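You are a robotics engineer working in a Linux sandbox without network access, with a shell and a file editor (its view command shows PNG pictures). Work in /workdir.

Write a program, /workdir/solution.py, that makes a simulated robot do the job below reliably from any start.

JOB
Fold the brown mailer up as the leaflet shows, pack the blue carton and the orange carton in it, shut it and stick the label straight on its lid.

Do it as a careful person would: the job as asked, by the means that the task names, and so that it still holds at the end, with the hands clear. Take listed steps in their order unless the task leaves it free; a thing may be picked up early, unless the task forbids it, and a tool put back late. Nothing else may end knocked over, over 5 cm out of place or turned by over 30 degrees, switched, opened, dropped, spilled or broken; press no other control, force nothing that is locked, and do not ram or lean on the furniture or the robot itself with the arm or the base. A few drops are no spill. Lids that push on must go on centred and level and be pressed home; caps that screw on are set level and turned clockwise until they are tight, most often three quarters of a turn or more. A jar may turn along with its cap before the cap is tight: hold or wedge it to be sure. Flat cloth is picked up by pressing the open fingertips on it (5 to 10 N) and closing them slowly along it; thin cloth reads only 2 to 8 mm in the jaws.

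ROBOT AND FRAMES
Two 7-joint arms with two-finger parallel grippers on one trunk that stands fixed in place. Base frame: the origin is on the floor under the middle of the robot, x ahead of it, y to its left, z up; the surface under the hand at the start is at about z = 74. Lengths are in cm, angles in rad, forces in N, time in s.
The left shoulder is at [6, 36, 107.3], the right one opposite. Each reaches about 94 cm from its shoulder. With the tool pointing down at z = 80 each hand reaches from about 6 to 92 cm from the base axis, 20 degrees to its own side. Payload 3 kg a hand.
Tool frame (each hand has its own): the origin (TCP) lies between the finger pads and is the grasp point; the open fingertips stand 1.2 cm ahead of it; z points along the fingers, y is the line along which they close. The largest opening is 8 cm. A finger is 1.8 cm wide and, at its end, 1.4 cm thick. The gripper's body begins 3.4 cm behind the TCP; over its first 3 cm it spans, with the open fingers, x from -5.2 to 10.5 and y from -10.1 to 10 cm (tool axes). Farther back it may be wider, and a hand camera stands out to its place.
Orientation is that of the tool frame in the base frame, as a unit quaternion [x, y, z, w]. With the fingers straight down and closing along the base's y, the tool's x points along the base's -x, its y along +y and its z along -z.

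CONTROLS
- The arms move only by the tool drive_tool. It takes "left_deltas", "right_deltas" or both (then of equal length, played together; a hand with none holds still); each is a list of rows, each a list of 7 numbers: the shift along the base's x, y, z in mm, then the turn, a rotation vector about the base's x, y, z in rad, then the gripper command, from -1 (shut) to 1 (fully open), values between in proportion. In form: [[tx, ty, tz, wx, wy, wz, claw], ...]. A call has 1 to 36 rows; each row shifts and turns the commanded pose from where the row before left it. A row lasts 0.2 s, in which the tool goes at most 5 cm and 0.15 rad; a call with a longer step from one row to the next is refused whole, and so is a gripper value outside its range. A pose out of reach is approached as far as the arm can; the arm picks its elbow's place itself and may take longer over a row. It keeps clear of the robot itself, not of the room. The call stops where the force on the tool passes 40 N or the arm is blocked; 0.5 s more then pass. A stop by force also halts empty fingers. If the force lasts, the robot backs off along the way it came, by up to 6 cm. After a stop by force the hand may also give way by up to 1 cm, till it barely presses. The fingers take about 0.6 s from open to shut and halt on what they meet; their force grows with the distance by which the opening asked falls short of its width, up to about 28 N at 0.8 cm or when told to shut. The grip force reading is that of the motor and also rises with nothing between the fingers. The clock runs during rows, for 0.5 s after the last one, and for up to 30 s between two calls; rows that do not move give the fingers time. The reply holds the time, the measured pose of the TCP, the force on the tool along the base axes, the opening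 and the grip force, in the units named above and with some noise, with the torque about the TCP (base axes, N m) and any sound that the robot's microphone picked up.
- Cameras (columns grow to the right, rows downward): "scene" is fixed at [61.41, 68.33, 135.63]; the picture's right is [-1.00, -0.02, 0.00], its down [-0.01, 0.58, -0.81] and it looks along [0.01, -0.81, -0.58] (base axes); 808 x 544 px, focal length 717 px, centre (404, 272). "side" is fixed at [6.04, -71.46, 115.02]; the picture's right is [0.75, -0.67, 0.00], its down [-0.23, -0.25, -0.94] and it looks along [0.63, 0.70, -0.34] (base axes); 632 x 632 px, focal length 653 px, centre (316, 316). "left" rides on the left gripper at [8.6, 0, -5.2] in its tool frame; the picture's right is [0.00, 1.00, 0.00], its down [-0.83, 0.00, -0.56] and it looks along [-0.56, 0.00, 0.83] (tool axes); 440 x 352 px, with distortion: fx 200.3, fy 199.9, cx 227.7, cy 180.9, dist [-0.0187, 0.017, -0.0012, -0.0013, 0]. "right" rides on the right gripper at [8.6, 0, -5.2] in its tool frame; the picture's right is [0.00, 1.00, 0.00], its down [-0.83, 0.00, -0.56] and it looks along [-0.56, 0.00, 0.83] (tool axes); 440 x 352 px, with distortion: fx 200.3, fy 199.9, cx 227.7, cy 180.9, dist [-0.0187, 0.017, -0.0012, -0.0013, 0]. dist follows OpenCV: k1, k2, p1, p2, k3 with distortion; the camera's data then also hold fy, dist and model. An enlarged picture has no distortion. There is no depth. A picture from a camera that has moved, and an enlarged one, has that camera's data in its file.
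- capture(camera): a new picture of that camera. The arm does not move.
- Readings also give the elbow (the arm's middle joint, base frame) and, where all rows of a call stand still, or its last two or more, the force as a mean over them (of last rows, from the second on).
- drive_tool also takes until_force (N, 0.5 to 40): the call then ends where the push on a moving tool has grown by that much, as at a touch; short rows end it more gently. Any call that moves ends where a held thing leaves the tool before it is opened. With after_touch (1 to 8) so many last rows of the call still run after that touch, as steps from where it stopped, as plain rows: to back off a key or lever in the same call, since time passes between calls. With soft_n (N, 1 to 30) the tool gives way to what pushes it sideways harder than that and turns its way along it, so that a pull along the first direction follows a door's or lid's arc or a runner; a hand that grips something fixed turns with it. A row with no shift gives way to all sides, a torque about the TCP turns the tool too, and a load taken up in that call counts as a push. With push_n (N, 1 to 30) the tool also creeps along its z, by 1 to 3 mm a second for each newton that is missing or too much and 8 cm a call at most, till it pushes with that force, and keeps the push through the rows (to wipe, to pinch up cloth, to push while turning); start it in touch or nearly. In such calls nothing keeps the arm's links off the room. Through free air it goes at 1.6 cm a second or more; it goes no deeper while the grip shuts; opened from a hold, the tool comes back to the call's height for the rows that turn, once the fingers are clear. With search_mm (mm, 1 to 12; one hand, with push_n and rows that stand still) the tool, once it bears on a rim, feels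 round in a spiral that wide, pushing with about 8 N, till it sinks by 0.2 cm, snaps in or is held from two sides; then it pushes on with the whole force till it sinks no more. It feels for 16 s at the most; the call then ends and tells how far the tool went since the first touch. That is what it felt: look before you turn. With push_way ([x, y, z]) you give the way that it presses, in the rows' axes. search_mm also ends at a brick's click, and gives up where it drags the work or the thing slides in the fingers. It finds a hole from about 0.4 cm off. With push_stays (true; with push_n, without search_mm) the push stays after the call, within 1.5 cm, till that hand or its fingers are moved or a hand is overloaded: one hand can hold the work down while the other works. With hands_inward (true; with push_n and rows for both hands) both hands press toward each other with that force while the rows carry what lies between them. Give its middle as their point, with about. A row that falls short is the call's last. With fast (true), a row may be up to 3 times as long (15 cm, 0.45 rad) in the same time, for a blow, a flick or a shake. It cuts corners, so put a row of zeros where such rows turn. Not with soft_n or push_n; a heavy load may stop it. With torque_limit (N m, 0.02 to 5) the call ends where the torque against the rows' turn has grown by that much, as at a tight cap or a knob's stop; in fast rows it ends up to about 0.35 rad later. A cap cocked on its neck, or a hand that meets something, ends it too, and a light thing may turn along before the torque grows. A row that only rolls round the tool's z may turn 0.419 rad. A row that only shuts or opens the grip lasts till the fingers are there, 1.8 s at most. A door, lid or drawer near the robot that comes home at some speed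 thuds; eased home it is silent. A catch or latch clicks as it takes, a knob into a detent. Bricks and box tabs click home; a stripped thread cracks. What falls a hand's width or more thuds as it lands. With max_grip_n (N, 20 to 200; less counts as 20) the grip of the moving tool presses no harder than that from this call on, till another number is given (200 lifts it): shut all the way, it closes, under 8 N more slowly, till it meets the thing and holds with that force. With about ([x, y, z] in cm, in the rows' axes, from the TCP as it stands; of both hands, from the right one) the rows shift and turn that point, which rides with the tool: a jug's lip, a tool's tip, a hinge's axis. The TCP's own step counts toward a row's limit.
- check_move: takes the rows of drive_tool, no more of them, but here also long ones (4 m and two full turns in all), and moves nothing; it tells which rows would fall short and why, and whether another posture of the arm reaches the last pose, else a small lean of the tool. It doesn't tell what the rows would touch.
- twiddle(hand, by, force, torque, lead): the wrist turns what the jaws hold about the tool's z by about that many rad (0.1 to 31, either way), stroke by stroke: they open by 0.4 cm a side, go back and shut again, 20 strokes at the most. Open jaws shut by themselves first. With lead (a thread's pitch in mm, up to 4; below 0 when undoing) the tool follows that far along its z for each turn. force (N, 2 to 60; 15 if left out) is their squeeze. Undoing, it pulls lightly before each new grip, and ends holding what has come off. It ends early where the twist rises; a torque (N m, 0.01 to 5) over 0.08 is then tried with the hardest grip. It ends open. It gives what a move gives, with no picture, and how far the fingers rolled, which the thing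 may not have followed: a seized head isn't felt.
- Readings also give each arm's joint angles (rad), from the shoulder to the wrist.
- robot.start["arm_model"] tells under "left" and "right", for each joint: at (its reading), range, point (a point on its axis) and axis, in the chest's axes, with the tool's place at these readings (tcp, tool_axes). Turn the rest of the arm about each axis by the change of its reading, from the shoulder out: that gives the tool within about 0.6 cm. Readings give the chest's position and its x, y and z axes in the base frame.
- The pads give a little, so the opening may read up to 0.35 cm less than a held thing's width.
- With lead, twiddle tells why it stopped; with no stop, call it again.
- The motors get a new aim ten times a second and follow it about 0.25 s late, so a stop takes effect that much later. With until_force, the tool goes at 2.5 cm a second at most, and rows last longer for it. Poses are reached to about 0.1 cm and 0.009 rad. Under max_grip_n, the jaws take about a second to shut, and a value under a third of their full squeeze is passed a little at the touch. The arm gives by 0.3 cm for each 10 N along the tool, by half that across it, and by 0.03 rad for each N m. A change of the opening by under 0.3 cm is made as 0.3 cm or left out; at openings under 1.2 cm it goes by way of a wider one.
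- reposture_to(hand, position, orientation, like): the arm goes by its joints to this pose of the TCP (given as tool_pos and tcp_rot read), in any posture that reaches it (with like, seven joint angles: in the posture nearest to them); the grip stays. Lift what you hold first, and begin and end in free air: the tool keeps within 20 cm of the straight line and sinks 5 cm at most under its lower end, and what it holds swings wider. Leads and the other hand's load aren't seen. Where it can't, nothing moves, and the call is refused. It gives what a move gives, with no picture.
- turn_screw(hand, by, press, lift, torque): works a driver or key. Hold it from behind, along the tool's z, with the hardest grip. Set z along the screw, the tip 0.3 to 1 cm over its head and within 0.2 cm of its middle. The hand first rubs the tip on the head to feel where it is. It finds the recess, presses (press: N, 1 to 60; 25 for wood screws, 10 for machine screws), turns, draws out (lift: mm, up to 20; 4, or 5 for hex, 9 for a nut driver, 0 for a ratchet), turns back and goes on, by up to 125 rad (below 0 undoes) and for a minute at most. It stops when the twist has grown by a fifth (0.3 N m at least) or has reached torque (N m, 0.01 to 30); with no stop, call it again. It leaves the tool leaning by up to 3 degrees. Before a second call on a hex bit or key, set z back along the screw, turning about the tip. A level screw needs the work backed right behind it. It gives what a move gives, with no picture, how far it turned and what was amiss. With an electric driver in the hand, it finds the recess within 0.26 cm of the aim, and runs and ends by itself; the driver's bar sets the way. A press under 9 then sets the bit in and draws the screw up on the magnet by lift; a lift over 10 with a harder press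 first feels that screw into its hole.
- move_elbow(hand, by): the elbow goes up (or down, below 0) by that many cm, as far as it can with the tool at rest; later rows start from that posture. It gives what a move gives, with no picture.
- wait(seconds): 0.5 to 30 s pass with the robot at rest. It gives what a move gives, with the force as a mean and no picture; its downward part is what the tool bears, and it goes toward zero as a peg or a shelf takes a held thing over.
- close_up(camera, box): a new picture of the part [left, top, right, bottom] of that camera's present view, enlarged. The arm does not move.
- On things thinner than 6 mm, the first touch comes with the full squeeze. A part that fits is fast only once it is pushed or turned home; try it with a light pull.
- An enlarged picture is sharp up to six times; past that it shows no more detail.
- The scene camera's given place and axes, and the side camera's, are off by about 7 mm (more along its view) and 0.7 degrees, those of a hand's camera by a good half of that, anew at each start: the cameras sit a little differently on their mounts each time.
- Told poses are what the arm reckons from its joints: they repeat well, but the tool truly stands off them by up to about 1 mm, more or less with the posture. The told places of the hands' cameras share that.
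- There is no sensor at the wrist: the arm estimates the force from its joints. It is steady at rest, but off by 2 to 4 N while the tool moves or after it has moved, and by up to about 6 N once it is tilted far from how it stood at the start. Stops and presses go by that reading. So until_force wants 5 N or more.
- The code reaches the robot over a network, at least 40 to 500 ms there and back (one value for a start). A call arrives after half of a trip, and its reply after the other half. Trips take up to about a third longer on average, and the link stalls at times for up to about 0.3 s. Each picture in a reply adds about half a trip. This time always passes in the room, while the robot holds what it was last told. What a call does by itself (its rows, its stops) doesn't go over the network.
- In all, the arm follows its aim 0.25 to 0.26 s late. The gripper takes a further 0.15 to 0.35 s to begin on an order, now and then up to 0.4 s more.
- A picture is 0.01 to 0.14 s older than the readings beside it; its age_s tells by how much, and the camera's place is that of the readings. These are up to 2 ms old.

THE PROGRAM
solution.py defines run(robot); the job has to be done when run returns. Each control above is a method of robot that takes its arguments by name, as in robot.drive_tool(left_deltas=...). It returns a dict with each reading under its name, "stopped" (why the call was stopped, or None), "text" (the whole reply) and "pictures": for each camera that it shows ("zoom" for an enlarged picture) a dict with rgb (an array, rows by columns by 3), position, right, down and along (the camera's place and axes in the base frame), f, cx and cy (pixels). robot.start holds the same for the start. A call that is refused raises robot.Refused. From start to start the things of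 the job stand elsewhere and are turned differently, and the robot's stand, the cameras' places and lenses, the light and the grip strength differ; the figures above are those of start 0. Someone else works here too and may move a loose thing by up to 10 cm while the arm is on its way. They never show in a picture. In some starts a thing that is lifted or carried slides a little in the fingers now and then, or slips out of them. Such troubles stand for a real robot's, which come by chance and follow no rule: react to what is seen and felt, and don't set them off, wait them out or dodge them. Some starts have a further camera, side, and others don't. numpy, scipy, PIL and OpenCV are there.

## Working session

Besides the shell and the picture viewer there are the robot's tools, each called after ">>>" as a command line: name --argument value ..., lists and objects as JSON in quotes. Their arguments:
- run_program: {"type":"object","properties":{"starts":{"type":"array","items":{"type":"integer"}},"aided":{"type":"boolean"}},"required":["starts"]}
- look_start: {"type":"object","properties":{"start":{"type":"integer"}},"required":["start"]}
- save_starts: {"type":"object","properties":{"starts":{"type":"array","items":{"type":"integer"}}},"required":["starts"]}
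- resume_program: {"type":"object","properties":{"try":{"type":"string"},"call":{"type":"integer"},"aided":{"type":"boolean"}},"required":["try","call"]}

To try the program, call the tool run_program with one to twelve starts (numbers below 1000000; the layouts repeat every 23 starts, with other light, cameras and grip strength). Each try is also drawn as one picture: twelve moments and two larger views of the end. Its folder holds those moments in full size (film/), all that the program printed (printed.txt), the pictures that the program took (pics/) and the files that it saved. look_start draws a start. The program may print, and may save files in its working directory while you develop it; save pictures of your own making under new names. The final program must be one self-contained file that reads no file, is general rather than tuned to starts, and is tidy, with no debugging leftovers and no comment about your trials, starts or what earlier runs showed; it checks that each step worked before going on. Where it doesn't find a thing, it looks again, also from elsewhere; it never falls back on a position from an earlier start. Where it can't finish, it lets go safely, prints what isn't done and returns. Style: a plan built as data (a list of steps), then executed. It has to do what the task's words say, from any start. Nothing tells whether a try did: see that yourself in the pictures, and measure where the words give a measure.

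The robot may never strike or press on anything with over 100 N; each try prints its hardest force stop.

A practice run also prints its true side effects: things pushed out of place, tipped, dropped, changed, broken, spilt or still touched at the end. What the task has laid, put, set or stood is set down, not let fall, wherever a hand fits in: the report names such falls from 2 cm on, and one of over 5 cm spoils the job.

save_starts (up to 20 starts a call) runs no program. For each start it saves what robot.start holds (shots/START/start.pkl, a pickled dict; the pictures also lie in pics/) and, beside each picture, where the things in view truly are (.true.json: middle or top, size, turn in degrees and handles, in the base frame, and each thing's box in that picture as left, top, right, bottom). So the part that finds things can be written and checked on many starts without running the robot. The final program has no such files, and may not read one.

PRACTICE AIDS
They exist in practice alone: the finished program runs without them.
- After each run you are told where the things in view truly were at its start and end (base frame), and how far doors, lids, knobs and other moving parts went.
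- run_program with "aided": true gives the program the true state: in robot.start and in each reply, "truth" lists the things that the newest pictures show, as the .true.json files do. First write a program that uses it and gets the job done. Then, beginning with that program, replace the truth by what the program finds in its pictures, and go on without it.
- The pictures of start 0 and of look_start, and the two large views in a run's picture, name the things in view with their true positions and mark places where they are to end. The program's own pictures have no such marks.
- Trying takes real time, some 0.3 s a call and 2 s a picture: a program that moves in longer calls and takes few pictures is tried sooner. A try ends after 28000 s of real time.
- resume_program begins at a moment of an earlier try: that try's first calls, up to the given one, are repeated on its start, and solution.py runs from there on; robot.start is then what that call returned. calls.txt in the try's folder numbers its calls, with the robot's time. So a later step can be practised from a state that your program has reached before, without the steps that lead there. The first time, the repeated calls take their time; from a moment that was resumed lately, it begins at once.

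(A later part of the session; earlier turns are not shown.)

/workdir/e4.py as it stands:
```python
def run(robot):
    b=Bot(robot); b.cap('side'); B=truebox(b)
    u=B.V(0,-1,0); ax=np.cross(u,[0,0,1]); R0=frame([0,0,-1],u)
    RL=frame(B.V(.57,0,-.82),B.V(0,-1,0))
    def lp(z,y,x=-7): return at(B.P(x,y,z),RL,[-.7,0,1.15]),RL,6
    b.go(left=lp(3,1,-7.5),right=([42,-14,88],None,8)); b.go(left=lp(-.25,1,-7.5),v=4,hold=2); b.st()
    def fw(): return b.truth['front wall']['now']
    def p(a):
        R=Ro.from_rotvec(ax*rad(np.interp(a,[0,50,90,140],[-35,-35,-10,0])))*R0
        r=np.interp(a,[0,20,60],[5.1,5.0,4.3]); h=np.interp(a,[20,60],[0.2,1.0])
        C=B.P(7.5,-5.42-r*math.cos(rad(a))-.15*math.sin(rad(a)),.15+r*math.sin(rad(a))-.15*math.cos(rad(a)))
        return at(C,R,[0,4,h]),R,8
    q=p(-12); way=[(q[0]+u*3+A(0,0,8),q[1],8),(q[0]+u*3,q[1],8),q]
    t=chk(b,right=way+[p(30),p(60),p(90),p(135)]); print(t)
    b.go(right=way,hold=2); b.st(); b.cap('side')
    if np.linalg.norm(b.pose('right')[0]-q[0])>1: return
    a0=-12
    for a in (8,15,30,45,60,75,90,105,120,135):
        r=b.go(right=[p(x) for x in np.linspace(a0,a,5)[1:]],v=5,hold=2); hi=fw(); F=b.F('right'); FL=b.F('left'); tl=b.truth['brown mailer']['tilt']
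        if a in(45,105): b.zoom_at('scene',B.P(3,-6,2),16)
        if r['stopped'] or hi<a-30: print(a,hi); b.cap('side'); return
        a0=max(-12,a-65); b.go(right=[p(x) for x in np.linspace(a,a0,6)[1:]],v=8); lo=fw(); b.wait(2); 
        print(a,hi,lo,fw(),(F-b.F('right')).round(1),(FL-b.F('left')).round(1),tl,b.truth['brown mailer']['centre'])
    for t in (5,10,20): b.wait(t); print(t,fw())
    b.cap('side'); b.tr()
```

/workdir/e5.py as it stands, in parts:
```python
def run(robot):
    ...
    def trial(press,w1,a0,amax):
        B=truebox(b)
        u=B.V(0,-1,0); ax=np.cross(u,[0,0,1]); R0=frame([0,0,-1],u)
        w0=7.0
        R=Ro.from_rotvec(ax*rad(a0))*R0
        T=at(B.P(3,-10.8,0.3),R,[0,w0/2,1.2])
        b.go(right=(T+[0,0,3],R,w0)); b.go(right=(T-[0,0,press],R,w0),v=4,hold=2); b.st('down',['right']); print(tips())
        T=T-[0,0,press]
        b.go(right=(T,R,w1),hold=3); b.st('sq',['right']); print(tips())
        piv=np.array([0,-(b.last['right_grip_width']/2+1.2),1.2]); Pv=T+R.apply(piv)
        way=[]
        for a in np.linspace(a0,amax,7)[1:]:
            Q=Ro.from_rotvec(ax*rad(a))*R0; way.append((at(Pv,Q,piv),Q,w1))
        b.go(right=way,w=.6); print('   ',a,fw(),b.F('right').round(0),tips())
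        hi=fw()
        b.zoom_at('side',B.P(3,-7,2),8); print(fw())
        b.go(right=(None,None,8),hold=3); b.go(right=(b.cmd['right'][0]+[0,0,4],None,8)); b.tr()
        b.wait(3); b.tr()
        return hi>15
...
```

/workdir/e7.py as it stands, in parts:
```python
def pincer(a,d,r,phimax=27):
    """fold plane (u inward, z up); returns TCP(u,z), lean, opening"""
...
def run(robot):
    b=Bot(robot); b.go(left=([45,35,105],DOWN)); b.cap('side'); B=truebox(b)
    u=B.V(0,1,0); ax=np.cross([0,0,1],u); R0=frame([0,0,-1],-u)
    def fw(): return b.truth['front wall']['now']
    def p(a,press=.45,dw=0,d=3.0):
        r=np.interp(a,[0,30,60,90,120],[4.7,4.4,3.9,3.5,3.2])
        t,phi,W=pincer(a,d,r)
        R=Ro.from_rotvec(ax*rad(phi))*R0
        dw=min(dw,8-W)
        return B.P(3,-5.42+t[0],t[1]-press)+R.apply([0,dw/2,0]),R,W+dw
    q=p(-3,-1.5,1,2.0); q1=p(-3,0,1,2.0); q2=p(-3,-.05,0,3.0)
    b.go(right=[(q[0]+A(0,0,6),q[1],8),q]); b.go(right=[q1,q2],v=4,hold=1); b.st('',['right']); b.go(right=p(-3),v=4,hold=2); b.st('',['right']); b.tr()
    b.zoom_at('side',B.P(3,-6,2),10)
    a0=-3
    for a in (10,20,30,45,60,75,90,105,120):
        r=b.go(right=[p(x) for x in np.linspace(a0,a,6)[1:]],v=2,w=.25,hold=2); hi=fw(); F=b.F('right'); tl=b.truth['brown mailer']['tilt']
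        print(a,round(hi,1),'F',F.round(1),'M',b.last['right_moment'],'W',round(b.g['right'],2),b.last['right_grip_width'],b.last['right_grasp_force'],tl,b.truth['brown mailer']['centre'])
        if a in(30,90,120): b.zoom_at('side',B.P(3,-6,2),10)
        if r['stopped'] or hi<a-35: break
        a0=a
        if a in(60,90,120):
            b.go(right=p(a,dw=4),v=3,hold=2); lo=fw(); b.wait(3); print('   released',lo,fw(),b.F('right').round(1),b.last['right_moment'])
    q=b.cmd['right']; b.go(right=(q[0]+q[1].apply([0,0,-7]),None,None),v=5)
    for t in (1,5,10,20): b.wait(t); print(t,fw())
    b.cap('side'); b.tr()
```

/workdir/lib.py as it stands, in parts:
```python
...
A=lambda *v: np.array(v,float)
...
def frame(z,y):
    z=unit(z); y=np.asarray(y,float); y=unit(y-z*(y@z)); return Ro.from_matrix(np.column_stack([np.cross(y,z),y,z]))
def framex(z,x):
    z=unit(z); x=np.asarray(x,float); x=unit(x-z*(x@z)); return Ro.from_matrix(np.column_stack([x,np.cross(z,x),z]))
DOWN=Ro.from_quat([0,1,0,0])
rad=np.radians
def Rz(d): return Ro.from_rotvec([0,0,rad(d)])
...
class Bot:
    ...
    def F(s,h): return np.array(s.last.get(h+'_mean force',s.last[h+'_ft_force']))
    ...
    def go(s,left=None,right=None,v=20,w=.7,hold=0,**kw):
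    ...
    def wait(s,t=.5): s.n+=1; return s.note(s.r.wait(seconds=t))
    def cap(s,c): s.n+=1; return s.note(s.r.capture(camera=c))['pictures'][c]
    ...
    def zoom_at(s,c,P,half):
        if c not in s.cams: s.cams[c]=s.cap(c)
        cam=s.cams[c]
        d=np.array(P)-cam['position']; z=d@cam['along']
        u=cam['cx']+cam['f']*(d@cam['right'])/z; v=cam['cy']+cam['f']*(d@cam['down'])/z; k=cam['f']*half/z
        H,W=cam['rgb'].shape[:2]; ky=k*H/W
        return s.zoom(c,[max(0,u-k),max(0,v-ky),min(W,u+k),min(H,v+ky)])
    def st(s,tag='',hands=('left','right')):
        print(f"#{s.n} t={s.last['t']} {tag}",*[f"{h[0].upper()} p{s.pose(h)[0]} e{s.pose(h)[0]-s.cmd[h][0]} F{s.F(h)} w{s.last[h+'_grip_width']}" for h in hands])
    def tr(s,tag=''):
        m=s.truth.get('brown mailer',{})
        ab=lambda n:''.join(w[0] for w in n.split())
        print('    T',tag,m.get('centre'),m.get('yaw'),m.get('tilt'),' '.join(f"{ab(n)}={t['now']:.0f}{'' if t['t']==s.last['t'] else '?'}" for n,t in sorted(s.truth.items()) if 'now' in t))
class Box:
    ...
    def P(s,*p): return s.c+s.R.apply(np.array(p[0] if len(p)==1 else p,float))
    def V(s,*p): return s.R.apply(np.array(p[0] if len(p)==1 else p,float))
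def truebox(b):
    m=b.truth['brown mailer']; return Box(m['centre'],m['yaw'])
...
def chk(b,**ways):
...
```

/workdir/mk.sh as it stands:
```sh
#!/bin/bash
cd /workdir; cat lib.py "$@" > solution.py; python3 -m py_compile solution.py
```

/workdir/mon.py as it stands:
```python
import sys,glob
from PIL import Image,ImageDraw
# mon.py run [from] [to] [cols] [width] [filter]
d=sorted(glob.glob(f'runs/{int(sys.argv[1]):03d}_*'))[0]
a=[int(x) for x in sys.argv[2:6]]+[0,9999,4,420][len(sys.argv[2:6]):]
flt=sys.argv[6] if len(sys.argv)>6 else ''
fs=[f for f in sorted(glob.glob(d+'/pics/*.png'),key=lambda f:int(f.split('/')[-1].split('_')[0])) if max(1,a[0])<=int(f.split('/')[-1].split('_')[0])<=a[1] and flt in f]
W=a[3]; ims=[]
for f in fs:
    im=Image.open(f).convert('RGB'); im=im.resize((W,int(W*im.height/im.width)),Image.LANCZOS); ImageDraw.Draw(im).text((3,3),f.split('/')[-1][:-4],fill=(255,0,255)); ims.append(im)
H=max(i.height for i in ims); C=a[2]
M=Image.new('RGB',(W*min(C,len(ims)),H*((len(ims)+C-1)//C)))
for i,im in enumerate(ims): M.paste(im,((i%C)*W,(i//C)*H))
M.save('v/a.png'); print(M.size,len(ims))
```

View /workdir/v/a.png

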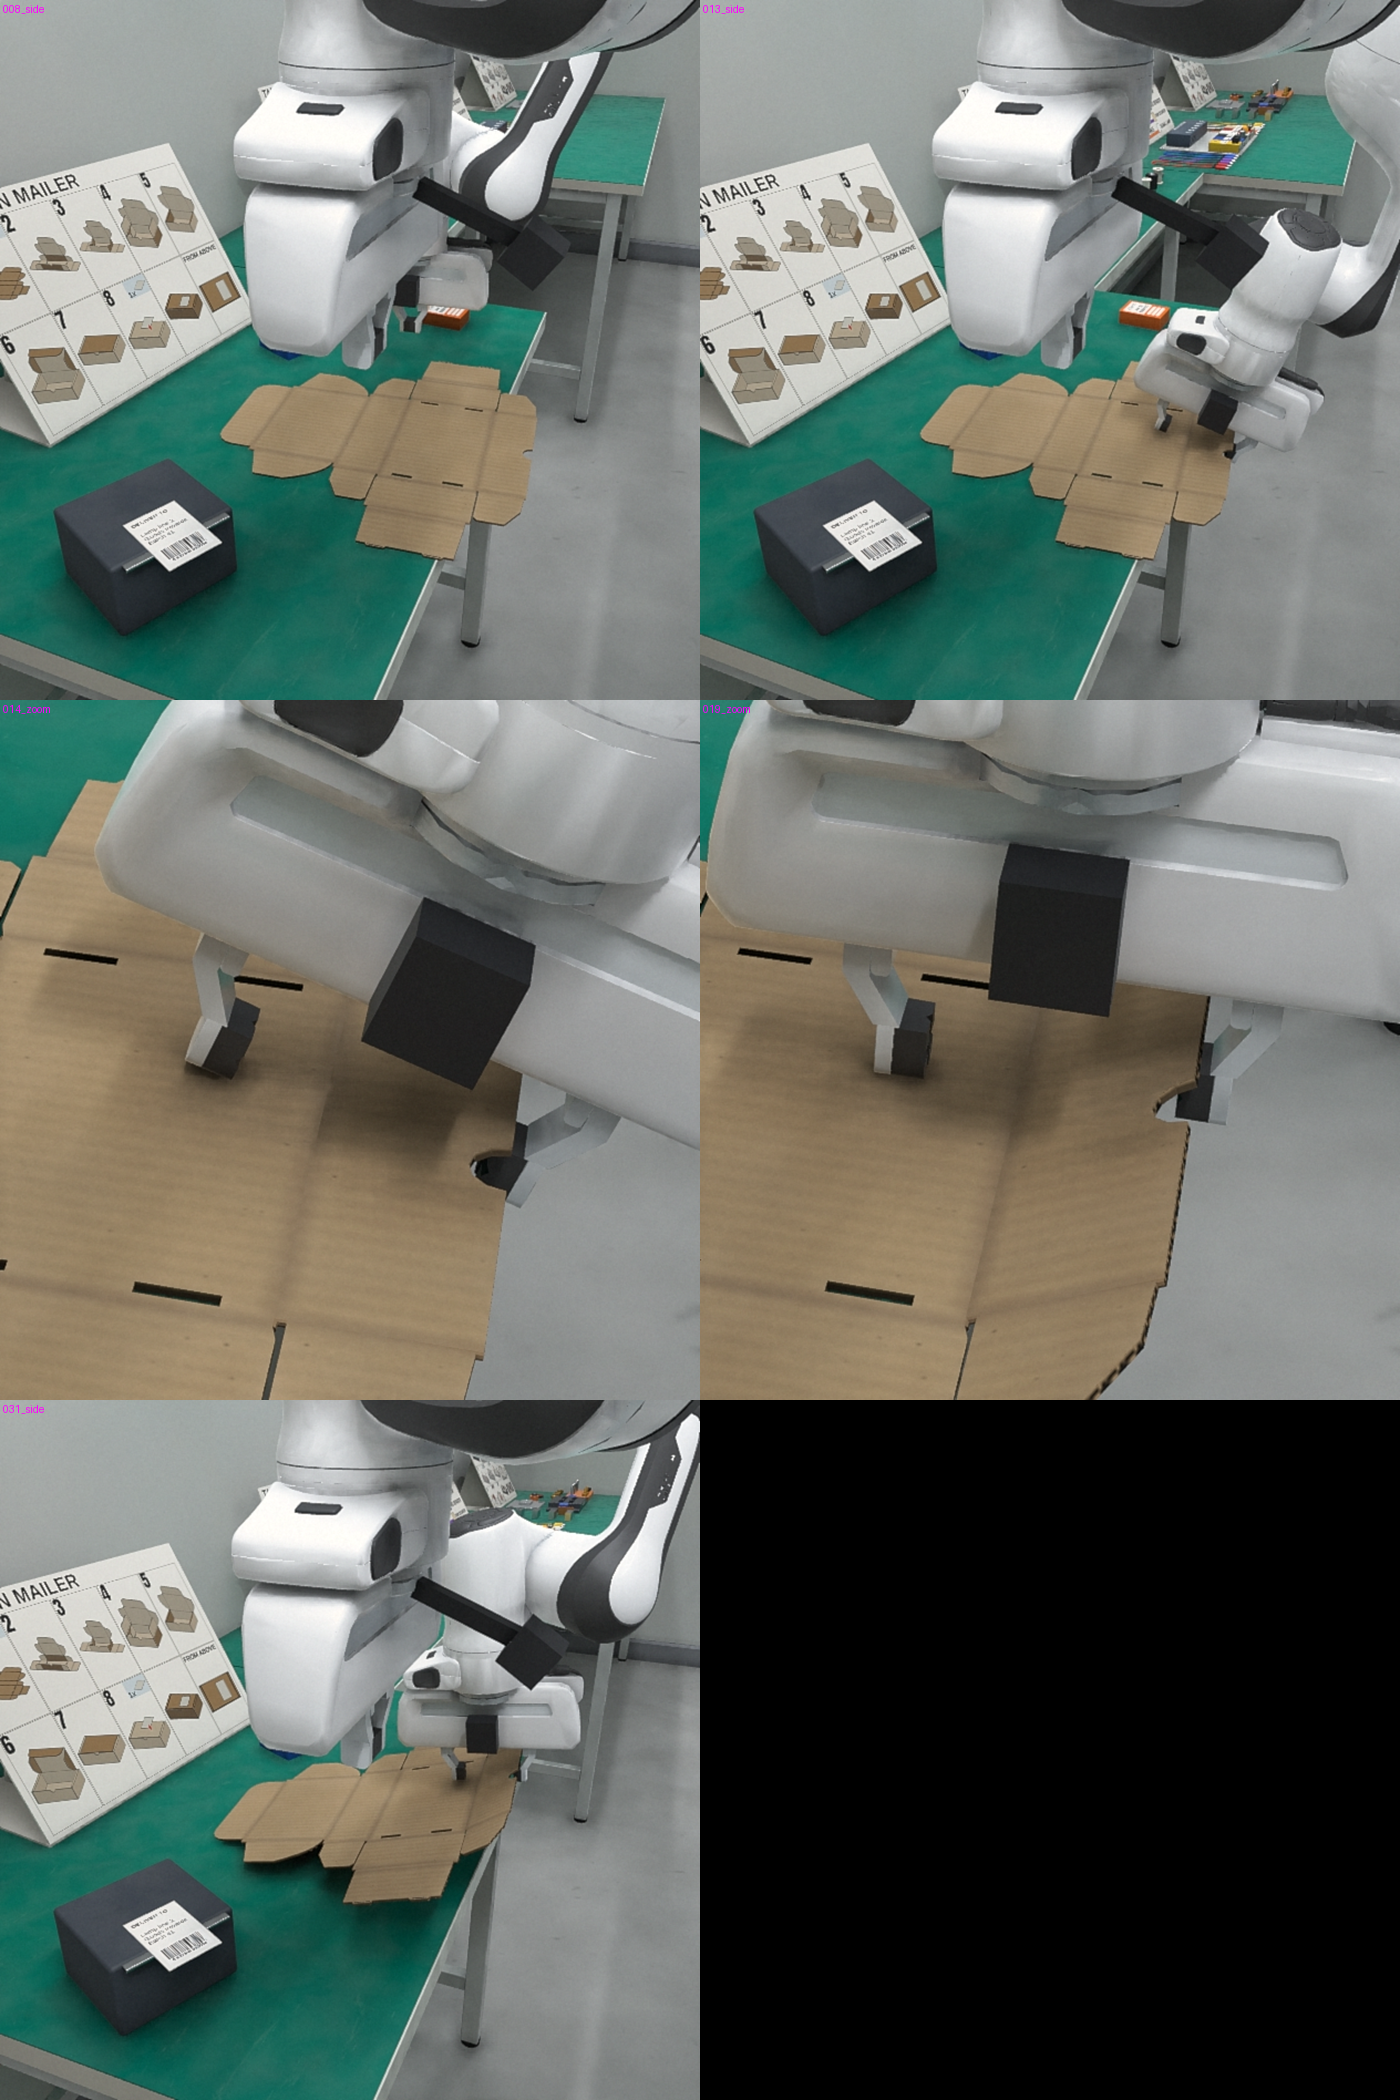

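```bash
cd /workdir && python3 - <<'E'
s=open('e7.py').read()
s=s.replace("b.go(left=([45,35,105],DOWN)); b.cap('side'); B=truebox(b)","b.cap('side'); B=truebox(b); RL=framex(B.V(.74,0,-.67),[0,0,-1]); b.go(left=[(B.P(-22,-7,18),RL,8),(B.P(-20,-7,8.5),RL,8)]); b.st()")
s=s.replace("    b.zoom_at('side',B.P(3,-6,2),10)\n    a0","    def look(): b.cams['left']=b.cams.get('left') or b.cap('left'); b.zoom_at('left',B.P(3,-6,3),8)\n    look()\n    a0")
s=s.replace("(10,20,30,45,60,75,90,105,120)","(20,35,42,49,56,63,70,80,90,100,110,120)")
s=s.replace("if a in(30,90,120): b.zoom_at('side',B.P(3,-6,2),10)","if a in(35,49,56,70,90,120) or r['stopped']: look()")
s=s.replace("np.linspace(a0,a,6)","np.linspace(a0,a,5)").replace("in(60,90,120)","in(70,90,120)")
s=s.replace("    q=b.cmd['right']; b.go(right=(q[0]+q[1].apply([0,0,-7]),None,None),v=5)\n    for t in (1,5,10,20): b.wait(t); print(t,fw())\n","    b.go(right=(None,None,8),hold=3)\n")
open('e7.py','w').write(s)
E
./mk.sh e7.py
```

```text
(no output)
```

>>> resume_program --try "015_start2" --call 4 --aided true

```text
start 2: the program ran to its end; ended at 53 s after 23 calls; force stops 1, the hardest at 40 N; side effects: pk mailer is still touched; picture: runs/020_start2/film.png
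truly, at the start (base frame, cm): brown mailer middle [58.9, -1.4, 74.1], turned -84.0 degrees; blue carton middle [77.7, -18.1, 75.1], turned 65.0 degrees; brown mailer inside top [59.3, -1.3, 74.3], turned -84.0 degrees; orange carton middle [58.6, -36.2, 75.1], turned 85.0 degrees; label middle [63.8, 31.1, 81.5], turned -115.0 degrees; brown mailer right front ear middle [52.2, -13.0, 74.1], turned to -0.0 degrees (shut 90.0, open 0.0); brown mailer right inner wall middle [60.7, -18.7, 74.1], turned to 0.0 degrees (shut 90.0, open 0.0); brown mailer right wall top middle [60.4, -15.8, 74.1], turned to 0.0 degrees (shut 90.0, open 0.0); brown mailer right outer wall middle [60.1, -12.8, 74.1], turned to -0.0 degrees (shut 90.0, open 0.0); label feeder middle [67.9, 29.1, 77.7], turned -115.0 degrees; brown mailer front wall middle [50.9, -2.2, 74.1], turned to 0.0 degrees (shut 90.0, open 0.0); brown mailer right back ear middle [67.9, -11.3, 74.1], turned to 0.0 degrees (shut 90.0, open 0.0); brown mailer left inner wall middle [57.0, 15.9, 74.1], turned to 0.0 degrees (shut 90.0, open 0.0); brown mailer back wall middle [66.9, -0.5, 74.1], turned to -0.0 degrees (shut 90.0, open 0.0); brown mailer left wall top middle [57.3, 13.0, 74.1], turned to 0.0 degrees (shut 90.0, open 0.0); brown mailer left back ear middle [65.6, 10.3, 74.1], turned to 0.0 degrees (shut 90.0, open 0.0)
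truly, at the end (base frame, cm): brown mailer middle [53.0, -1.6, 74.1], turned -83.0 degrees; blue carton middle [77.7, -18.1, 75.1], turned 65.0 degrees; brown mailer inside top [53.4, -1.5, 74.3], turned -83.0 degrees; orange carton middle [58.6, -36.2, 75.1], turned 85.0 degrees; label middle [63.8, 31.1, 81.5], turned -115.0 degrees; brown mailer front wall middle [45.4, -2.6, 75.5], turned to 31.3 degrees (shut 90.0, open 0.0); brown mailer right front ear middle [46.9, -13.3, 75.5], turned to 0.2 degrees (shut 90.0, open 0.0); brown mailer left front ear middle [44.1, 8.2, 75.5], turned to 0.0 degrees (shut 90.0, open 0.0); brown mailer right outer wall middle [54.5, -13.0, 74.2], turned to 0.2 degrees (shut 90.0, open 0.0); brown mailer left inner wall middle [50.7, 15.7, 74.2], turned to 0.0 degrees (shut 90.0, open 0.0); brown mailer left wall top middle [51.1, 12.8, 74.2], turned to -0.0 degrees (shut 90.0, open 0.0); brown mailer right wall top middle [54.9, -15.9, 74.2], turned to 0.1 degrees (shut 90.0, open 0.0); brown mailer left outer wall middle [51.5, 9.8, 74.2], turned to 0.3 degrees (shut 90.0, open 0.0); brown mailer back wall middle [61.0, -0.5, 74.1], turned to -0.0 degrees (shut 90.0, open 0.0); brown mailer right inner wall middle [55.3, -18.8, 74.2], turned to 0.1 degrees (shut 90.0, open 0.0); brown mailer right back ear middle [62.2, -11.3, 74.2], turned to 0.5 degrees (shut 90.0, open 0.0)
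truly, parts that move: brown mailer right front ear turns from 90 (shut) to 0 (open) degrees: -0 at the start, -0 to 0.2 on the way, 0.2 at the end; brown mailer right inner wall turns from 90 (shut) to 0 (open) degrees: 0 at the start, 0 to 0.2 on the way, 0.1 at the end; brown mailer right wall top turns from 90 (shut) to 0 (open) degrees: 0 at the start, 0 to 0.2 on the way, 0.1 at the end; brown mailer right outer wall turns from 90 (shut) to 0 (open) degrees: -0 at the start, -0 to 0.6 on the way, 0.2 at the end; brown mailer front wall turns from 90 (shut) to 0 (open) degrees: 0 at the start, -1.1 to 62.2 on the way, 31.3 at the end; brown mailer right back ear turns from 90 (shut) to 0 (open) degrees: 0 at the start, 0 to 0.5 on the way, 0.5 at the end; brown mailer left inner wall turns from 90 (shut) to 0 (open) degrees: 0 at the start, 0 to 0 on the way, 0 at the end; brown mailer back wall turns from 90 (shut) to 0 (open) degrees: -0 at the start, -0.1 to 0.2 on the way, -0 at the end
#2 t=16.2  L p[40.11 16.82 82.41] e[-0.24 -0.04 -0.09] F[0.4 1.9 1.4] w7.97 R p[ 58.83 -18.84  81.2 ] e[-0.02  0.01  0.05] F[ 0.8 -0.2  0.8] w0.0
#4 t=20.9  R p[43.41 -5.98 74.39] e[ 0.02 -0.03  0.03] F[-0.8 -0.3  1.3] w7.48
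#5 t=22.4  R p[43.37 -5.96 74.3 ] e[-0.02 -0.01  0.44] F[-3.16 -3.28 11.13] w7.5
    T  [49.4, -2.3, 74.1] -84.0 0 bw=0 fw=0 lbe=0? lfe=0 liw=0 llw=0? low=0 lwt=-0 rbe=0 rfe=0 riw=0 rlw=0? row=0 rwt=0
20 16.1 F [-4.  -2.6  7.1] M [0.18, -0.82, -0.18] W 7.16 7.29 2.3 0 [49.5, -2.2, 74.1]
35 29.7 F [-4.1 -1.4  8. ] M [-0.06, -0.88, -0.04] W 6.72 6.82 1.1 0 [49.6, -2.2, 74.1]
42 35.1 F [-2.9 -0.4  5.9] M [-0.05, -0.58, 0.01] W 6.43 6.61 2.2 0 [49.6, -2.2, 74.1]
49 42.0 F [-3.1 -0.6  7.2] M [0.1, -0.56, 0.03] W 6.11 6.21 2.7 0 [49.6, -2.2, 74.1]
56 47.6 F [-4.9 -1.5  9.5] M [0.05, -0.61, -0.09] W 5.76 6.02 2.4 0 [49.6, -2.2, 74.1]
63 55.2 F [-2.3 -0.4  7.2] M [-0.03, -0.73, -0.17] W 5.4 5.53 2.8 0 [49.7, -2.2, 74.1]
70 62.2 F [-4.2 -1.5  9.6] M [-0.14, -0.47, -0.15] W 5.04 5.17 2.2 0 [49.7, -2.2, 74.1]
  STOP 42.1 stopped in row 3 (right hand): the force on the tool passed its limit at 40 N (the readings are from after the stop); the commanded pose is now the measured one
   released 31.0 28.8 [-2.6 -0.8  5.4] [-0.14, -0.03, 0.05]
80 31.6 F [-17.7  -5.   27.9] M [0.01, -0.53, -0.24] W 4.49 4.83 6.3 0 [52.3, -1.7, 74.1]
    T  [53.0, -1.6, 74.1] -83.0 0 bw=-0 fw=31 lbe=0? lfe=0 liw=0 llw=0? low=0 lwt=-0 rbe=0 rfe=0 riw=0 rlw=0? row=0 rwt=0
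```

```bash
cd /workdir && python3 mon.py 20 0 999 3 440 zoom
```

```text
(1320, 702) 5
```

View /workdir/v/a.png

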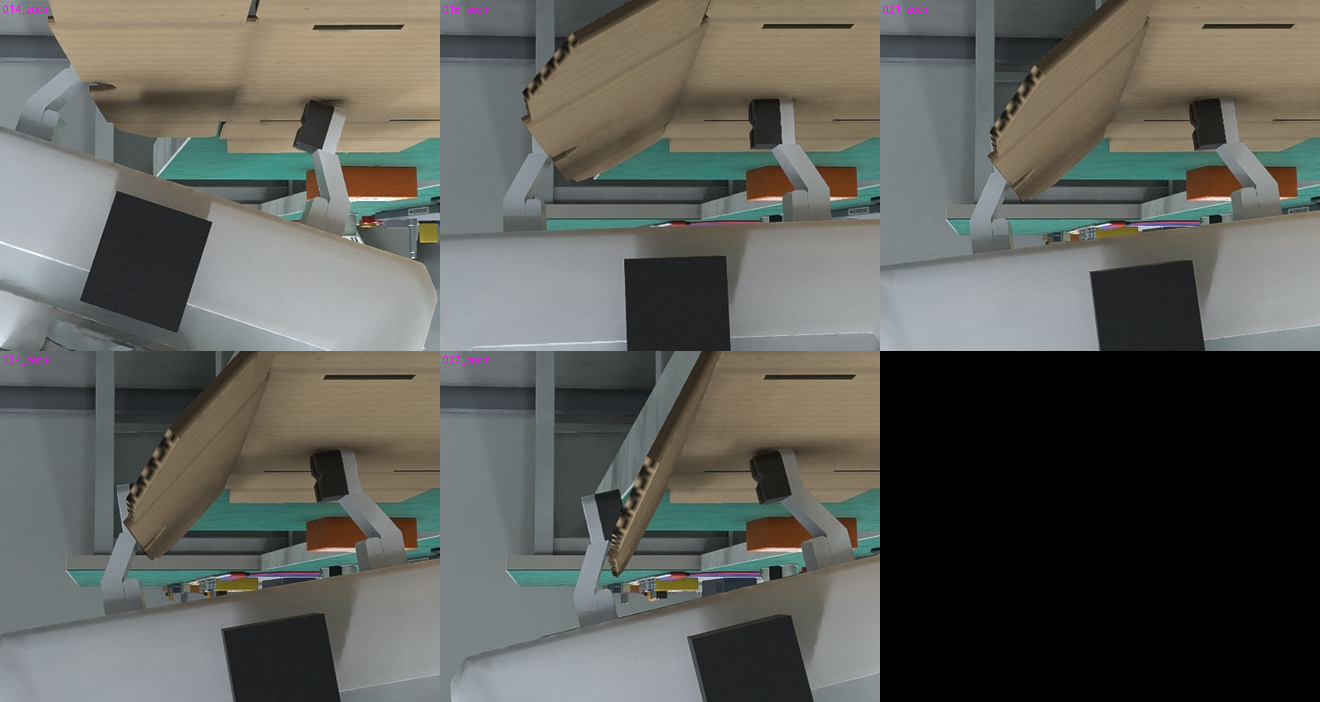

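```bash
cd /workdir
cat > e8.py <<'E'
def run(robot):
    b=Bot(robot); b.cap('side'); B=truebox(b)
    u=B.V(0,1,0); ax=np.cross([0,0,1],u); R0=frame([0,0,-1],-u)
    def fw(): return round(b.truth['front wall']['now'],1)
    def p(a,press=.4,dw=0,d=3.0):
        r=np.interp(a,[0,30,60,90,120],[4.7,4.4,3.9,3.5,3.2])
        t,phi,W=pincer(a,d,r)
        R=Ro.from_rotvec(ax*rad(phi))*R0
        dw=min(dw,8-W)
        return B.P(3,-5.42+t[0],t[1]-press)+R.apply([0,dw/2,0]),R,W+dw
    def look(): b.cams['left']=b.cams.get('left') or b.cap('left'); b.zoom_at('left',B.P(3,-4,3),8)
    a0=70
    for a in (77,84,91,98,105,112,119):
        r=b.go(right=[p(x) for x in np.linspace(a0,a,5)[1:]],v=2,w=.25,hold=2); hi=fw(); F=b.F('right'); tl=b.truth['brown mailer']['tilt']
        print(a,round(hi,1),'F',F.round(1),'M',b.last['right_moment'],'W',round(b.g['right'],2),b.last['right_grip_width'],b.last['right_grasp_force'],tl,b.truth['brown mailer']['centre'])
        if a in(91,119) or r['stopped']: look()
        if r['stopped'] or hi<a-35: break
        a0=a
    # slide the outer pad up the wall and over its top
    q=b.cmd['right']; b.go(right=(q[0]+A(0,0,.6),None,None),v=3,hold=2); b.tr('lifted'); look()
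    b.go(right=(None,None,8),hold=3); b.tr('open'); b.go(right=(q[0]+A(0,0,7),None,None),v=5); b.tr('up'); look()
E
python3 - <<'E'
s=open('/workdir/e7.py').read()
open('/workdir/lib.py','a').write(s[:s.index('def run')])
open('/workdir/e7.py','w').write(s[s.index('def run'):])
E
./mk.sh e8.py; cat runs/020*/calls.txt | tr '\n' ';'
```

```text
1 3.2 s drive_tool;2 5.4 s drive_tool;3 8.4 s drive_tool;4 9.6 s drive_tool;5 10.0 s capture;6 16.2 s drive_tool;7 19.1 s drive_tool;8 20.9 s drive_tool;9 22.4 s drive_tool;10 22.7 s capture;11 23.3 s close_up;12 26.3 s drive_tool;13 28.8 s drive_tool;14 29.2 s close_up;15 31.4 s drive_tool;16 33.4 s drive_tool;17 33.7 s close_up;18 35.9 s drive_tool;19 36.2 s close_up;20 38.4 s drive_tool;21 40.4 s drive_tool;22 40.7 s close_up;23 42.1 s drive_tool;24 45.9 s wait;25 48.9 s drive_tool;26 52.3 s drive_tool;27 52.6 s capture;
```

```bash
cd /workdir && python3 - <<'E'
s=open('e8.py').read()
s=s.replace("B=truebox(b)","B=Box([49.4,-2.3],-84)").replace("    a0=70\n","    a0=70; b.cmd['right']=p(70,.45)[:2]; b.g['right']=p(70)[2]\n")
open('e8.py','w').write(s)
E
./mk.sh e8.py
```

```text
(no output)
```

>>> resume_program --try "020_start2" --call 21 --aided true

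```text
start 2: the program ran to its end; ended at 63 s after 16 calls; force stops 1, the hardest at 40 N; side effects: none; picture: runs/021_start2/film.png
truly, at the start (base frame, cm): brown mailer middle [58.9, -1.4, 74.1], turned -84.0 degrees; blue carton middle [77.7, -18.1, 75.1], turned 65.0 degrees; brown mailer inside top [59.3, -1.3, 74.3], turned -84.0 degrees; orange carton middle [58.6, -36.2, 75.1], turned 85.0 degrees; label middle [63.8, 31.1, 81.5], turned -115.0 degrees; brown mailer right front ear middle [52.2, -13.0, 74.1], turned to -0.0 degrees (shut 90.0, open 0.0); brown mailer right inner wall middle [60.7, -18.7, 74.1], turned to 0.0 degrees (shut 90.0, open 0.0); brown mailer right wall top middle [60.4, -15.8, 74.1], turned to 0.0 degrees (shut 90.0, open 0.0); brown mailer right outer wall middle [60.1, -12.8, 74.1], turned to -0.0 degrees (shut 90.0, open 0.0); label feeder middle [67.9, 29.1, 77.7], turned -115.0 degrees; brown mailer front wall middle [50.9, -2.2, 74.1], turned to 0.0 degrees (shut 90.0, open 0.0); brown mailer right back ear middle [67.9, -11.3, 74.1], turned to 0.0 degrees (shut 90.0, open 0.0); brown mailer left inner wall middle [57.0, 15.9, 74.1], turned to 0.0 degrees (shut 90.0, open 0.0); brown mailer back wall middle [66.9, -0.5, 74.1], turned to -0.0 degrees (shut 90.0, open 0.0); brown mailer left wall top middle [57.3, 13.0, 74.1], turned to 0.0 degrees (shut 90.0, open 0.0); brown mailer left back ear middle [65.6, 10.3, 74.1], turned to 0.0 degrees (shut 90.0, open 0.0)
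truly, at the end (base frame, cm): brown mailer middle [52.9, -1.6, 74.2], turned -82.0 degrees; blue carton middle [77.7, -18.1, 75.1], turned 65.0 degrees; brown mailer inside top [53.3, -1.5, 74.3], turned -82.0 degrees; orange carton middle [58.6, -36.2, 75.1], turned 85.0 degrees; label middle [63.8, 31.1, 81.5], turned -115.0 degrees; brown mailer front wall middle [46.2, -2.5, 76.4], turned to 58.3 degrees (shut 90.0, open 0.0); brown mailer right front ear middle [47.7, -13.2, 76.3], turned to 0.2 degrees (shut 90.0, open 0.0); brown mailer left front ear middle [44.7, 8.3, 76.3], turned to 0.0 degrees (shut 90.0, open 0.0); brown mailer left inner wall middle [50.5, 15.7, 74.2], turned to 0.0 degrees (shut 90.0, open 0.0); brown mailer right outer wall middle [54.5, -12.9, 74.2], turned to 0.8 degrees (shut 90.0, open 0.0); brown mailer left wall top middle [50.9, 12.8, 74.2], turned to -0.1 degrees (shut 90.0, open 0.0); brown mailer left outer wall middle [51.3, 9.8, 74.2], turned to 0.2 degrees (shut 90.0, open 0.0); brown mailer right wall top middle [54.9, -15.9, 74.2], turned to 0.1 degrees (shut 90.0, open 0.0); brown mailer back wall middle [60.9, -0.4, 74.2], turned to -0.0 degrees (shut 90.0, open 0.0); brown mailer right inner wall middle [55.3, -18.8, 74.3], turned to 0.1 degrees (shut 90.0, open 0.0); brown mailer right back ear middle [62.2, -11.2, 74.2], turned to 0.5 degrees (shut 90.0, open 0.0)
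truly, parts that move: brown mailer right front ear turns from 90 (shut) to 0 (open) degrees: -0 at the start, -0 to 0.2 on the way, 0.2 at the end; brown mailer right inner wall turns from 90 (shut) to 0 (open) degrees: 0 at the start, 0 to 0.2 on the way, 0.1 at the end; brown mailer right wall top turns from 90 (shut) to 0 (open) degrees: 0 at the start, 0 to 0.2 on the way, 0.1 at the end; brown mailer right outer wall turns from 90 (shut) to 0 (open) degrees: -0 at the start, -0 to 0.9 on the way, 0.8 at the end; brown mailer front wall turns from 90 (shut) to 0 (open) degrees: 0 at the start, -1.1 to 103.3 on the way, 58.3 at the end; brown mailer right back ear turns from 90 (shut) to 0 (open) degrees: 0 at the start, 0 to 0.5 on the way, 0.5 at the end; brown mailer left inner wall turns from 90 (shut) to 0 (open) degrees: 0 at the start, 0 to 0 on the way, 0 at the end; brown mailer back wall turns from 90 (shut) to 0 (open) degrees: -0 at the start, -0 to 0.2 on the way, -0 at the end
77 70.0 F [-3.3 -1.7  8.7] M [-0.19, -0.39, -0.15] W 4.65 4.74 2.1 0 [49.7, -2.2, 74.1]
84 76.7 F [-4.7 -1.8  9.1] M [-0.28, -0.43, -0.01] W 4.26 4.35 3.0 0 [49.7, -2.2, 74.1]
91 83.4 F [-3.6 -1.6  9.3] M [-0.29, -0.56, -0.05] W 3.85 3.94 2.6 0 [49.7, -2.2, 74.1]
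98 90.8 F [-4.2 -2.7  9.2] M [-0.17, -0.44, 0.02] W 3.44 3.54 2.3 0 [49.7, -2.1, 74.1]
105 97.8 F [-4.7 -2.9  9.6] M [-0.1, -0.36, 0.06] W 3.02 3.15 1.5 0 [49.7, -2.1, 74.1]
112 101.5 F [-5.6 -3.2 10. ] M [-0.03, -0.25, -0.05] W 2.73 2.89 1.1 0 [49.7, -2.1, 74.1]
119 103.3 F [-5.2 -2.6  9.8] M [0.19, -0.36, -0.01] W 2.59 2.74 0.8 0 [49.7, -2.1, 74.1]
    T lifted [52.0, -1.8, 74.2] -83.0 0 bw=-0 fw=62 lfe=0 liw=0 low=0 lwt=-0 rbe=0 rfe=0 riw=0 row=0 rwt=0
  STOP 60.3 stopped in row 1 (right hand): the force on the tool passed its limit at 40 N (the readings are from after the stop); the commanded pose is now the measured one
    T open [52.9, -1.6, 74.2] -82.0 0 bw=-0 fw=58 lfe=0 liw=0 low=0 lwt=-0 rbe=0 rfe=0 riw=0 row=1 rwt=0
    T up [52.9, -1.6, 74.2] -82.0 0 bw=-0 fw=58 lfe=0 liw=0 low=0 lwt=-0 rbe=0 rfe=0 riw=0 row=1 rwt=0
```

```bash
cd /workdir && python3 mon.py 21 23 999 3 440 zoom
```

```text
(1320, 702) 4
```

View /workdir/v/a.png

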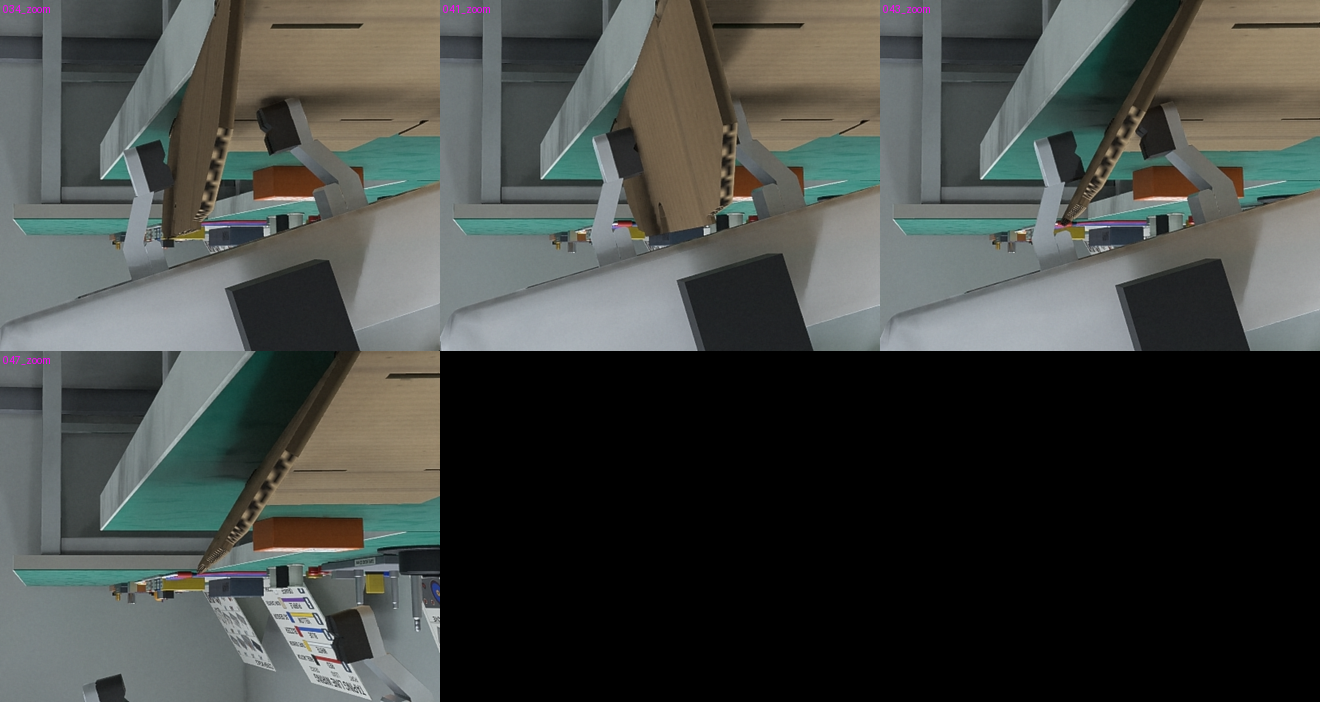

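```bash
cd /workdir
cat > e9.py <<'E'
def run(robot):
    b=Bot(robot); b.cap('side'); B=truebox(b)
    def ang(*n): return [round(b.truth[k]['now'],1) if k in b.truth and b.truth[k]['t']==b.last['t'] else None for k in n]
    RL=frame([0,0,-1],B.V(0,1,0))
    if RL.apply([1,0,0])@B.V(1,0,0)>0: RL=Rz(180)*RL
    b.go(left=[(B.P(-10,0,8),RL,8),(B.P(-1,0,3),RL,8)],right=(B.P(22.5,0,8),frame([0,0,-1],B.V(-1,0,0)),0))
    RR=b.cmd['right'][1]
    b.go(left=(B.P(-1,0,1.5-.45),RL),right=(B.P(22.0,0,1.28),RR),v=4,hold=2); b.st(); b.cap('side')
    def p(a,L=11.13,i=.25):
        return B.P(8.87+(L-i)*math.cos(rad(a))+1.35,0,1.28+L*math.sin(rad(a))),RR
    b.go(right=p(0),v=2,hold=2); b.st('touch',['right']); b.tr()
    a0=0
    for a in (4,10,20,35,50,65):
        r=b.go(right=[p(x,i=.25+x*.012) for x in np.linspace(a0,a,4)[1:]],v=4,hold=2); a0=a
        print(a,ang('right outer wall','right wall top','right inner wall'),b.F('right').round(1),b.truth['brown mailer']['centre'],b.truth['brown mailer']['tilt'])
        if a in(20,65): b.zoom_at('side',B.P(14,0,4),14)
        if b.truth['right outer wall']['now']<a/3-1: break
    b.go(right=(B.P(24,0,12),RR),hold=2); print('free',ang('right outer wall','right wall top','right inner wall'))
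    B=truebox(b)
    RL=frame([0,0,-1],B.V(-1,0,0)); RR=frame([0,0,-1],B.V(0,-1,0))
    b.go(left=[(B.P(-1,0,5),None),(B.P(-3,-2,5),RL),(B.P(-3,-2,3),RL)],right=[(B.P(20,15,14),None),(B.P(4,28,8),RR),(B.P(4,27.9,3),RR)])
    b.go(left=(B.P(-3,-2,1.5-.45),RL),right=(B.P(4,27.9,1.28),RR),v=4,hold=2); b.st(); b.cap('side')
    def p(a,L=20.48,i=.25):
        return B.P(4,5.42+(L-i)*math.cos(rad(a))+1.35,1.28+L*math.sin(rad(a))),RR
    b.go(right=p(0),v=2,hold=2); b.st('touch',['right']); b.tr()
    a0=0
    for a in (3,10,20,35,50):
        r=b.go(right=[p(x,i=.25+x*.012) for x in np.linspace(a0,a,4)[1:]],v=6,hold=2); a0=a
        print(a,ang('back wall','lid','tuck flap'),b.F('right').round(1),b.truth['brown mailer']['centre'],b.truth['brown mailer']['tilt'])
        if a in(20,50): b.cap('side')
        if b.truth['back wall']['now']<a/3-1: break
E
./mk.sh e9.py
```

```text
(no output)
```

>>> resume_program --try "015_start2" --call 4 --aided true

```text
start 2: the program ran to its end; ended at 32 s after 13 calls; force stops 0; side effects: none; picture: runs/022_start2/film.png
truly, at the start (base frame, cm): brown mailer middle [58.9, -1.4, 74.1], turned -84.0 degrees; blue carton middle [77.7, -18.1, 75.1], turned 65.0 degrees; brown mailer inside top [59.3, -1.3, 74.3], turned -84.0 degrees; orange carton middle [58.6, -36.2, 75.1], turned 85.0 degrees; label middle [63.8, 31.1, 81.5], turned -115.0 degrees; brown mailer right front ear middle [52.2, -13.0, 74.1], turned to -0.0 degrees (shut 90.0, open 0.0); brown mailer right inner wall middle [60.7, -18.7, 74.1], turned to 0.0 degrees (shut 90.0, open 0.0); brown mailer right wall top middle [60.4, -15.8, 74.1], turned to 0.0 degrees (shut 90.0, open 0.0); brown mailer right outer wall middle [60.1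, -12.8, 74.1], turned to -0.0 degrees (shut 90.0, open 0.0); label feeder middle [67.9, 29.1, 77.7], turned -115.0 degrees; brown mailer front wall middle [50.9, -2.2, 74.1], turned to 0.0 degrees (shut 90.0, open 0.0); brown mailer right back ear middle [67.9, -11.3, 74.1], turned to 0.0 degrees (shut 90.0, open 0.0); brown mailer left inner wall middle [57.0, 15.9, 74.1], turned to 0.0 degrees (shut 90.0, open 0.0); brown mailer back wall middle [66.9, -0.5, 74.1], turned to -0.0 degrees (shut 90.0, open 0.0); brown mailer left wall top middle [57.3, 13.0, 74.1], turned to 0.0 degrees (shut 90.0, open 0.0); brown mailer left back ear middle [65.6, 10.3, 74.1], turned to 0.0 degrees (shut 90.0, open 0.0)
truly, at the end (base frame, cm): brown mailer middle [49.5, -1.5, 74.2], turned -84.0 degrees; blue carton middle [77.7, -18.1, 75.1], turned 65.0 degrees; brown mailer inside top [49.9, -1.4, 74.3], turned -84.0 degrees; orange carton middle [58.6, -36.2, 75.1], turned 85.0 degrees; label middle [63.8, 31.1, 81.5], turned -115.0 degrees; brown mailer left back ear middle [56.3, 10.1, 74.2], turned to 0.1 degrees (shut 90.0, open 0.0); brown mailer left wall top middle [48.0, 12.9, 74.2], turned to -0.0 degrees (shut 90.0, open 0.0); brown mailer left inner wall middle [47.7, 15.9, 74.2], turned to 0.0 degrees (shut 90.0, open 0.0); brown mailer left outer wall middle [48.3, 10.0, 74.2], turned to 0.0 degrees (shut 90.0, open 0.0); brown mailer left lid wing middle [64.5, 9.7, 74.2], turned to 0.1 degrees (shut 90.0, open 0.0); brown mailer right lid wing middle [66.4, -9.4, 74.2], turned to 0.0 degrees (shut 90.0, open 0.0); brown mailer left front ear middle [40.5, 8.5, 74.2], turned to 0.1 degrees (shut 90.0, open 0.0); brown mailer back wall middle [57.5, -0.7,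 74.2], turned to 0.0 degrees (shut 90.0, open 0.0); brown mailer right back ear middle [58.4, -11.5, 74.2], turned to 0.1 degrees (shut 90.0, open 0.0); brown mailer lid middle [65.3, 0.1, 74.2], turned to 0.1 degrees (shut 90.0, open 0.0); brown mailer tuck flap middle [72.8, 0.9, 74.2], turned to -0.0 degrees (shut 90.0, open 0.0)
truly, parts that move: brown mailer right front ear turns from 90 (shut) to 0 (open) degrees: -0 at the start, -0 to 0.1 on the way, 0.1 at the end; brown mailer right inner wall turns from 90 (shut) to 0 (open) degrees: 0 at the start, 0 to 0.5 on the way, 0.1 at the end; brown mailer right wall top turns from 90 (shut) to 0 (open) degrees: 0 at the start, -0.5 to 0 on the way, -0.1 at the end; brown mailer right outer wall turns from 90 (shut) to 0 (open) degrees: -0 at the start, -0.2 to -0 on the way, -0 at the end; brown mailer front wall turns from 90 (shut) to 0 (open) degrees: 0 at the start, 0 to 0 on the way, 0 at the end; brown mailer right back ear turns from 90 (shut) to 0 (open) degrees: 0 at the start, 0 to 0.1 on the way, 0.1 at the end; brown mailer left inner wall turns from 90 (shut) to 0 (open) degrees: 0 at the start, 0 to 0 on the way, 0 at the end; brown mailer back wall turns from 90 (shut) to 0 (open) degrees: -0 at the start, -0 to -0 on the way, 0 at the end
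#3 t=15.7  L p[53.4  13.58 79.48] e[ 4.1  14.89  4.43] F[-0.09 -0.14 -0.31] w7.97 R p[ 56.52 -20.1   75.53] e[4.82 4.08 0.25] F[-6.08 -4.09 21.24] w0.0
#5 t=18.1 touch R p[ 56.68 -19.69  75.52] e[5.07 3.59 0.24] F[ -3.19 -15.68  21.64] w0.0
    T  [49.5, -1.9, 74.2] -84.0 1 lbe=0 lfe=0 liw=0 llw=0 low=0 lwt=-0 rbe=0 rfe=0? riw=0 rlw=0 row=-0 rwt=-0
4 [-0.0, -0.1, 0.1] [ 0.6 -3.8  3.9] [49.5, -1.5, 74.2] 0
free [-0.0, -0.1, 0.1]
#9 t=25.7  L p[53.53 14.36 81.48] e[ 6.33 13.09  6.43] F[ 0.37  0.43 -0.43] w7.97 R p[ 72.27 -14.33  85.16] e[ -5.4  -11.77   9.88] F[-0.72 -0.32  1.15] w0.0
#11 t=28.0 touch R p[ 71.34 -14.35  85.19] e[ -5.43 -11.69   9.91] F[0.18 0.   1.36] w0.0
    T  [49.5, -1.5, 74.2] -84.0 0 bw=0 lbe=0 lfe=0 liw=0 llw=0 low=0 lwt=-0 l=0 rbe=0 rfe=0? riw=0? rlw=0 row=-0? rwt=-0? tf=-0
3 [0.0, 0.1, -0.0] [-1.4 -0.5  0.4] [49.5, -1.5, 74.2] 0
10 [0.0, 0.1, -0.0] [-0.3 -0.6 -0.6] [49.5, -1.5, 74.2] 0
```

```bash
cd /workdir && python3 mon.py 22 9 999 3 440
```

```text
(880, 440) 2
```

View /workdir/v/a.png

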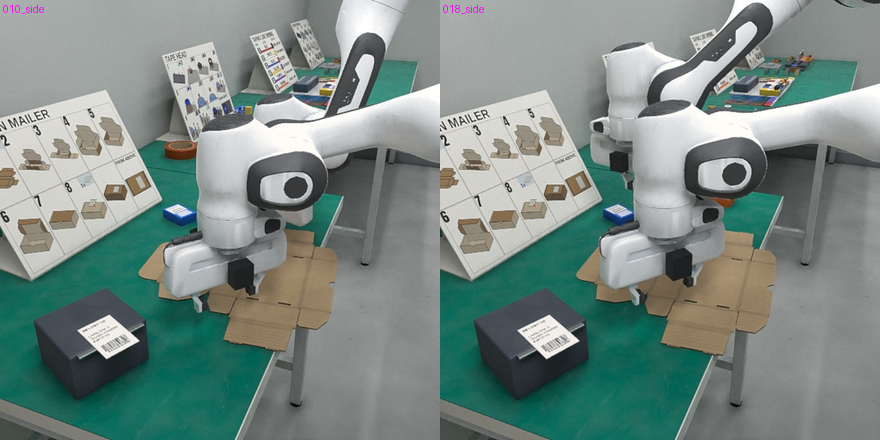

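```bash
cd /workdir && cat > e10.py <<'E'
def run(robot):
    b=Bot(robot); b.cap('side'); B=truebox(b); b.st(); print(b.last['left_tcp_rot'],b.last['right_tcp_rot'],b.last['left_joint angles'],b.last['right_joint angles'])
    RL=frame([0,0,-1],B.V(0,1,0))
    if RL.apply([1,0,0])@B.V(1,0,0)>0: RL=Rz(180)*RL
    print(RL.as_quat())
    RR=frame([0,0,-1],B.V(-1,0,0))
    print(chk(b,left=[(B.P(-10,0,8),RL,8),(B.P(-1,0,3),RL,8)],right=[(B.P(22.5,0,8),RR,0)]*2))
    r=b.go(left=[(B.P(-10,0,8),RL,8),(B.P(-1,0,3),RL,8)],right=(B.P(22.5,0,8),RR,0)); print(r['text'][:1200]); b.st()
E
./mk.sh e10.py
```

```text
(no output)
```

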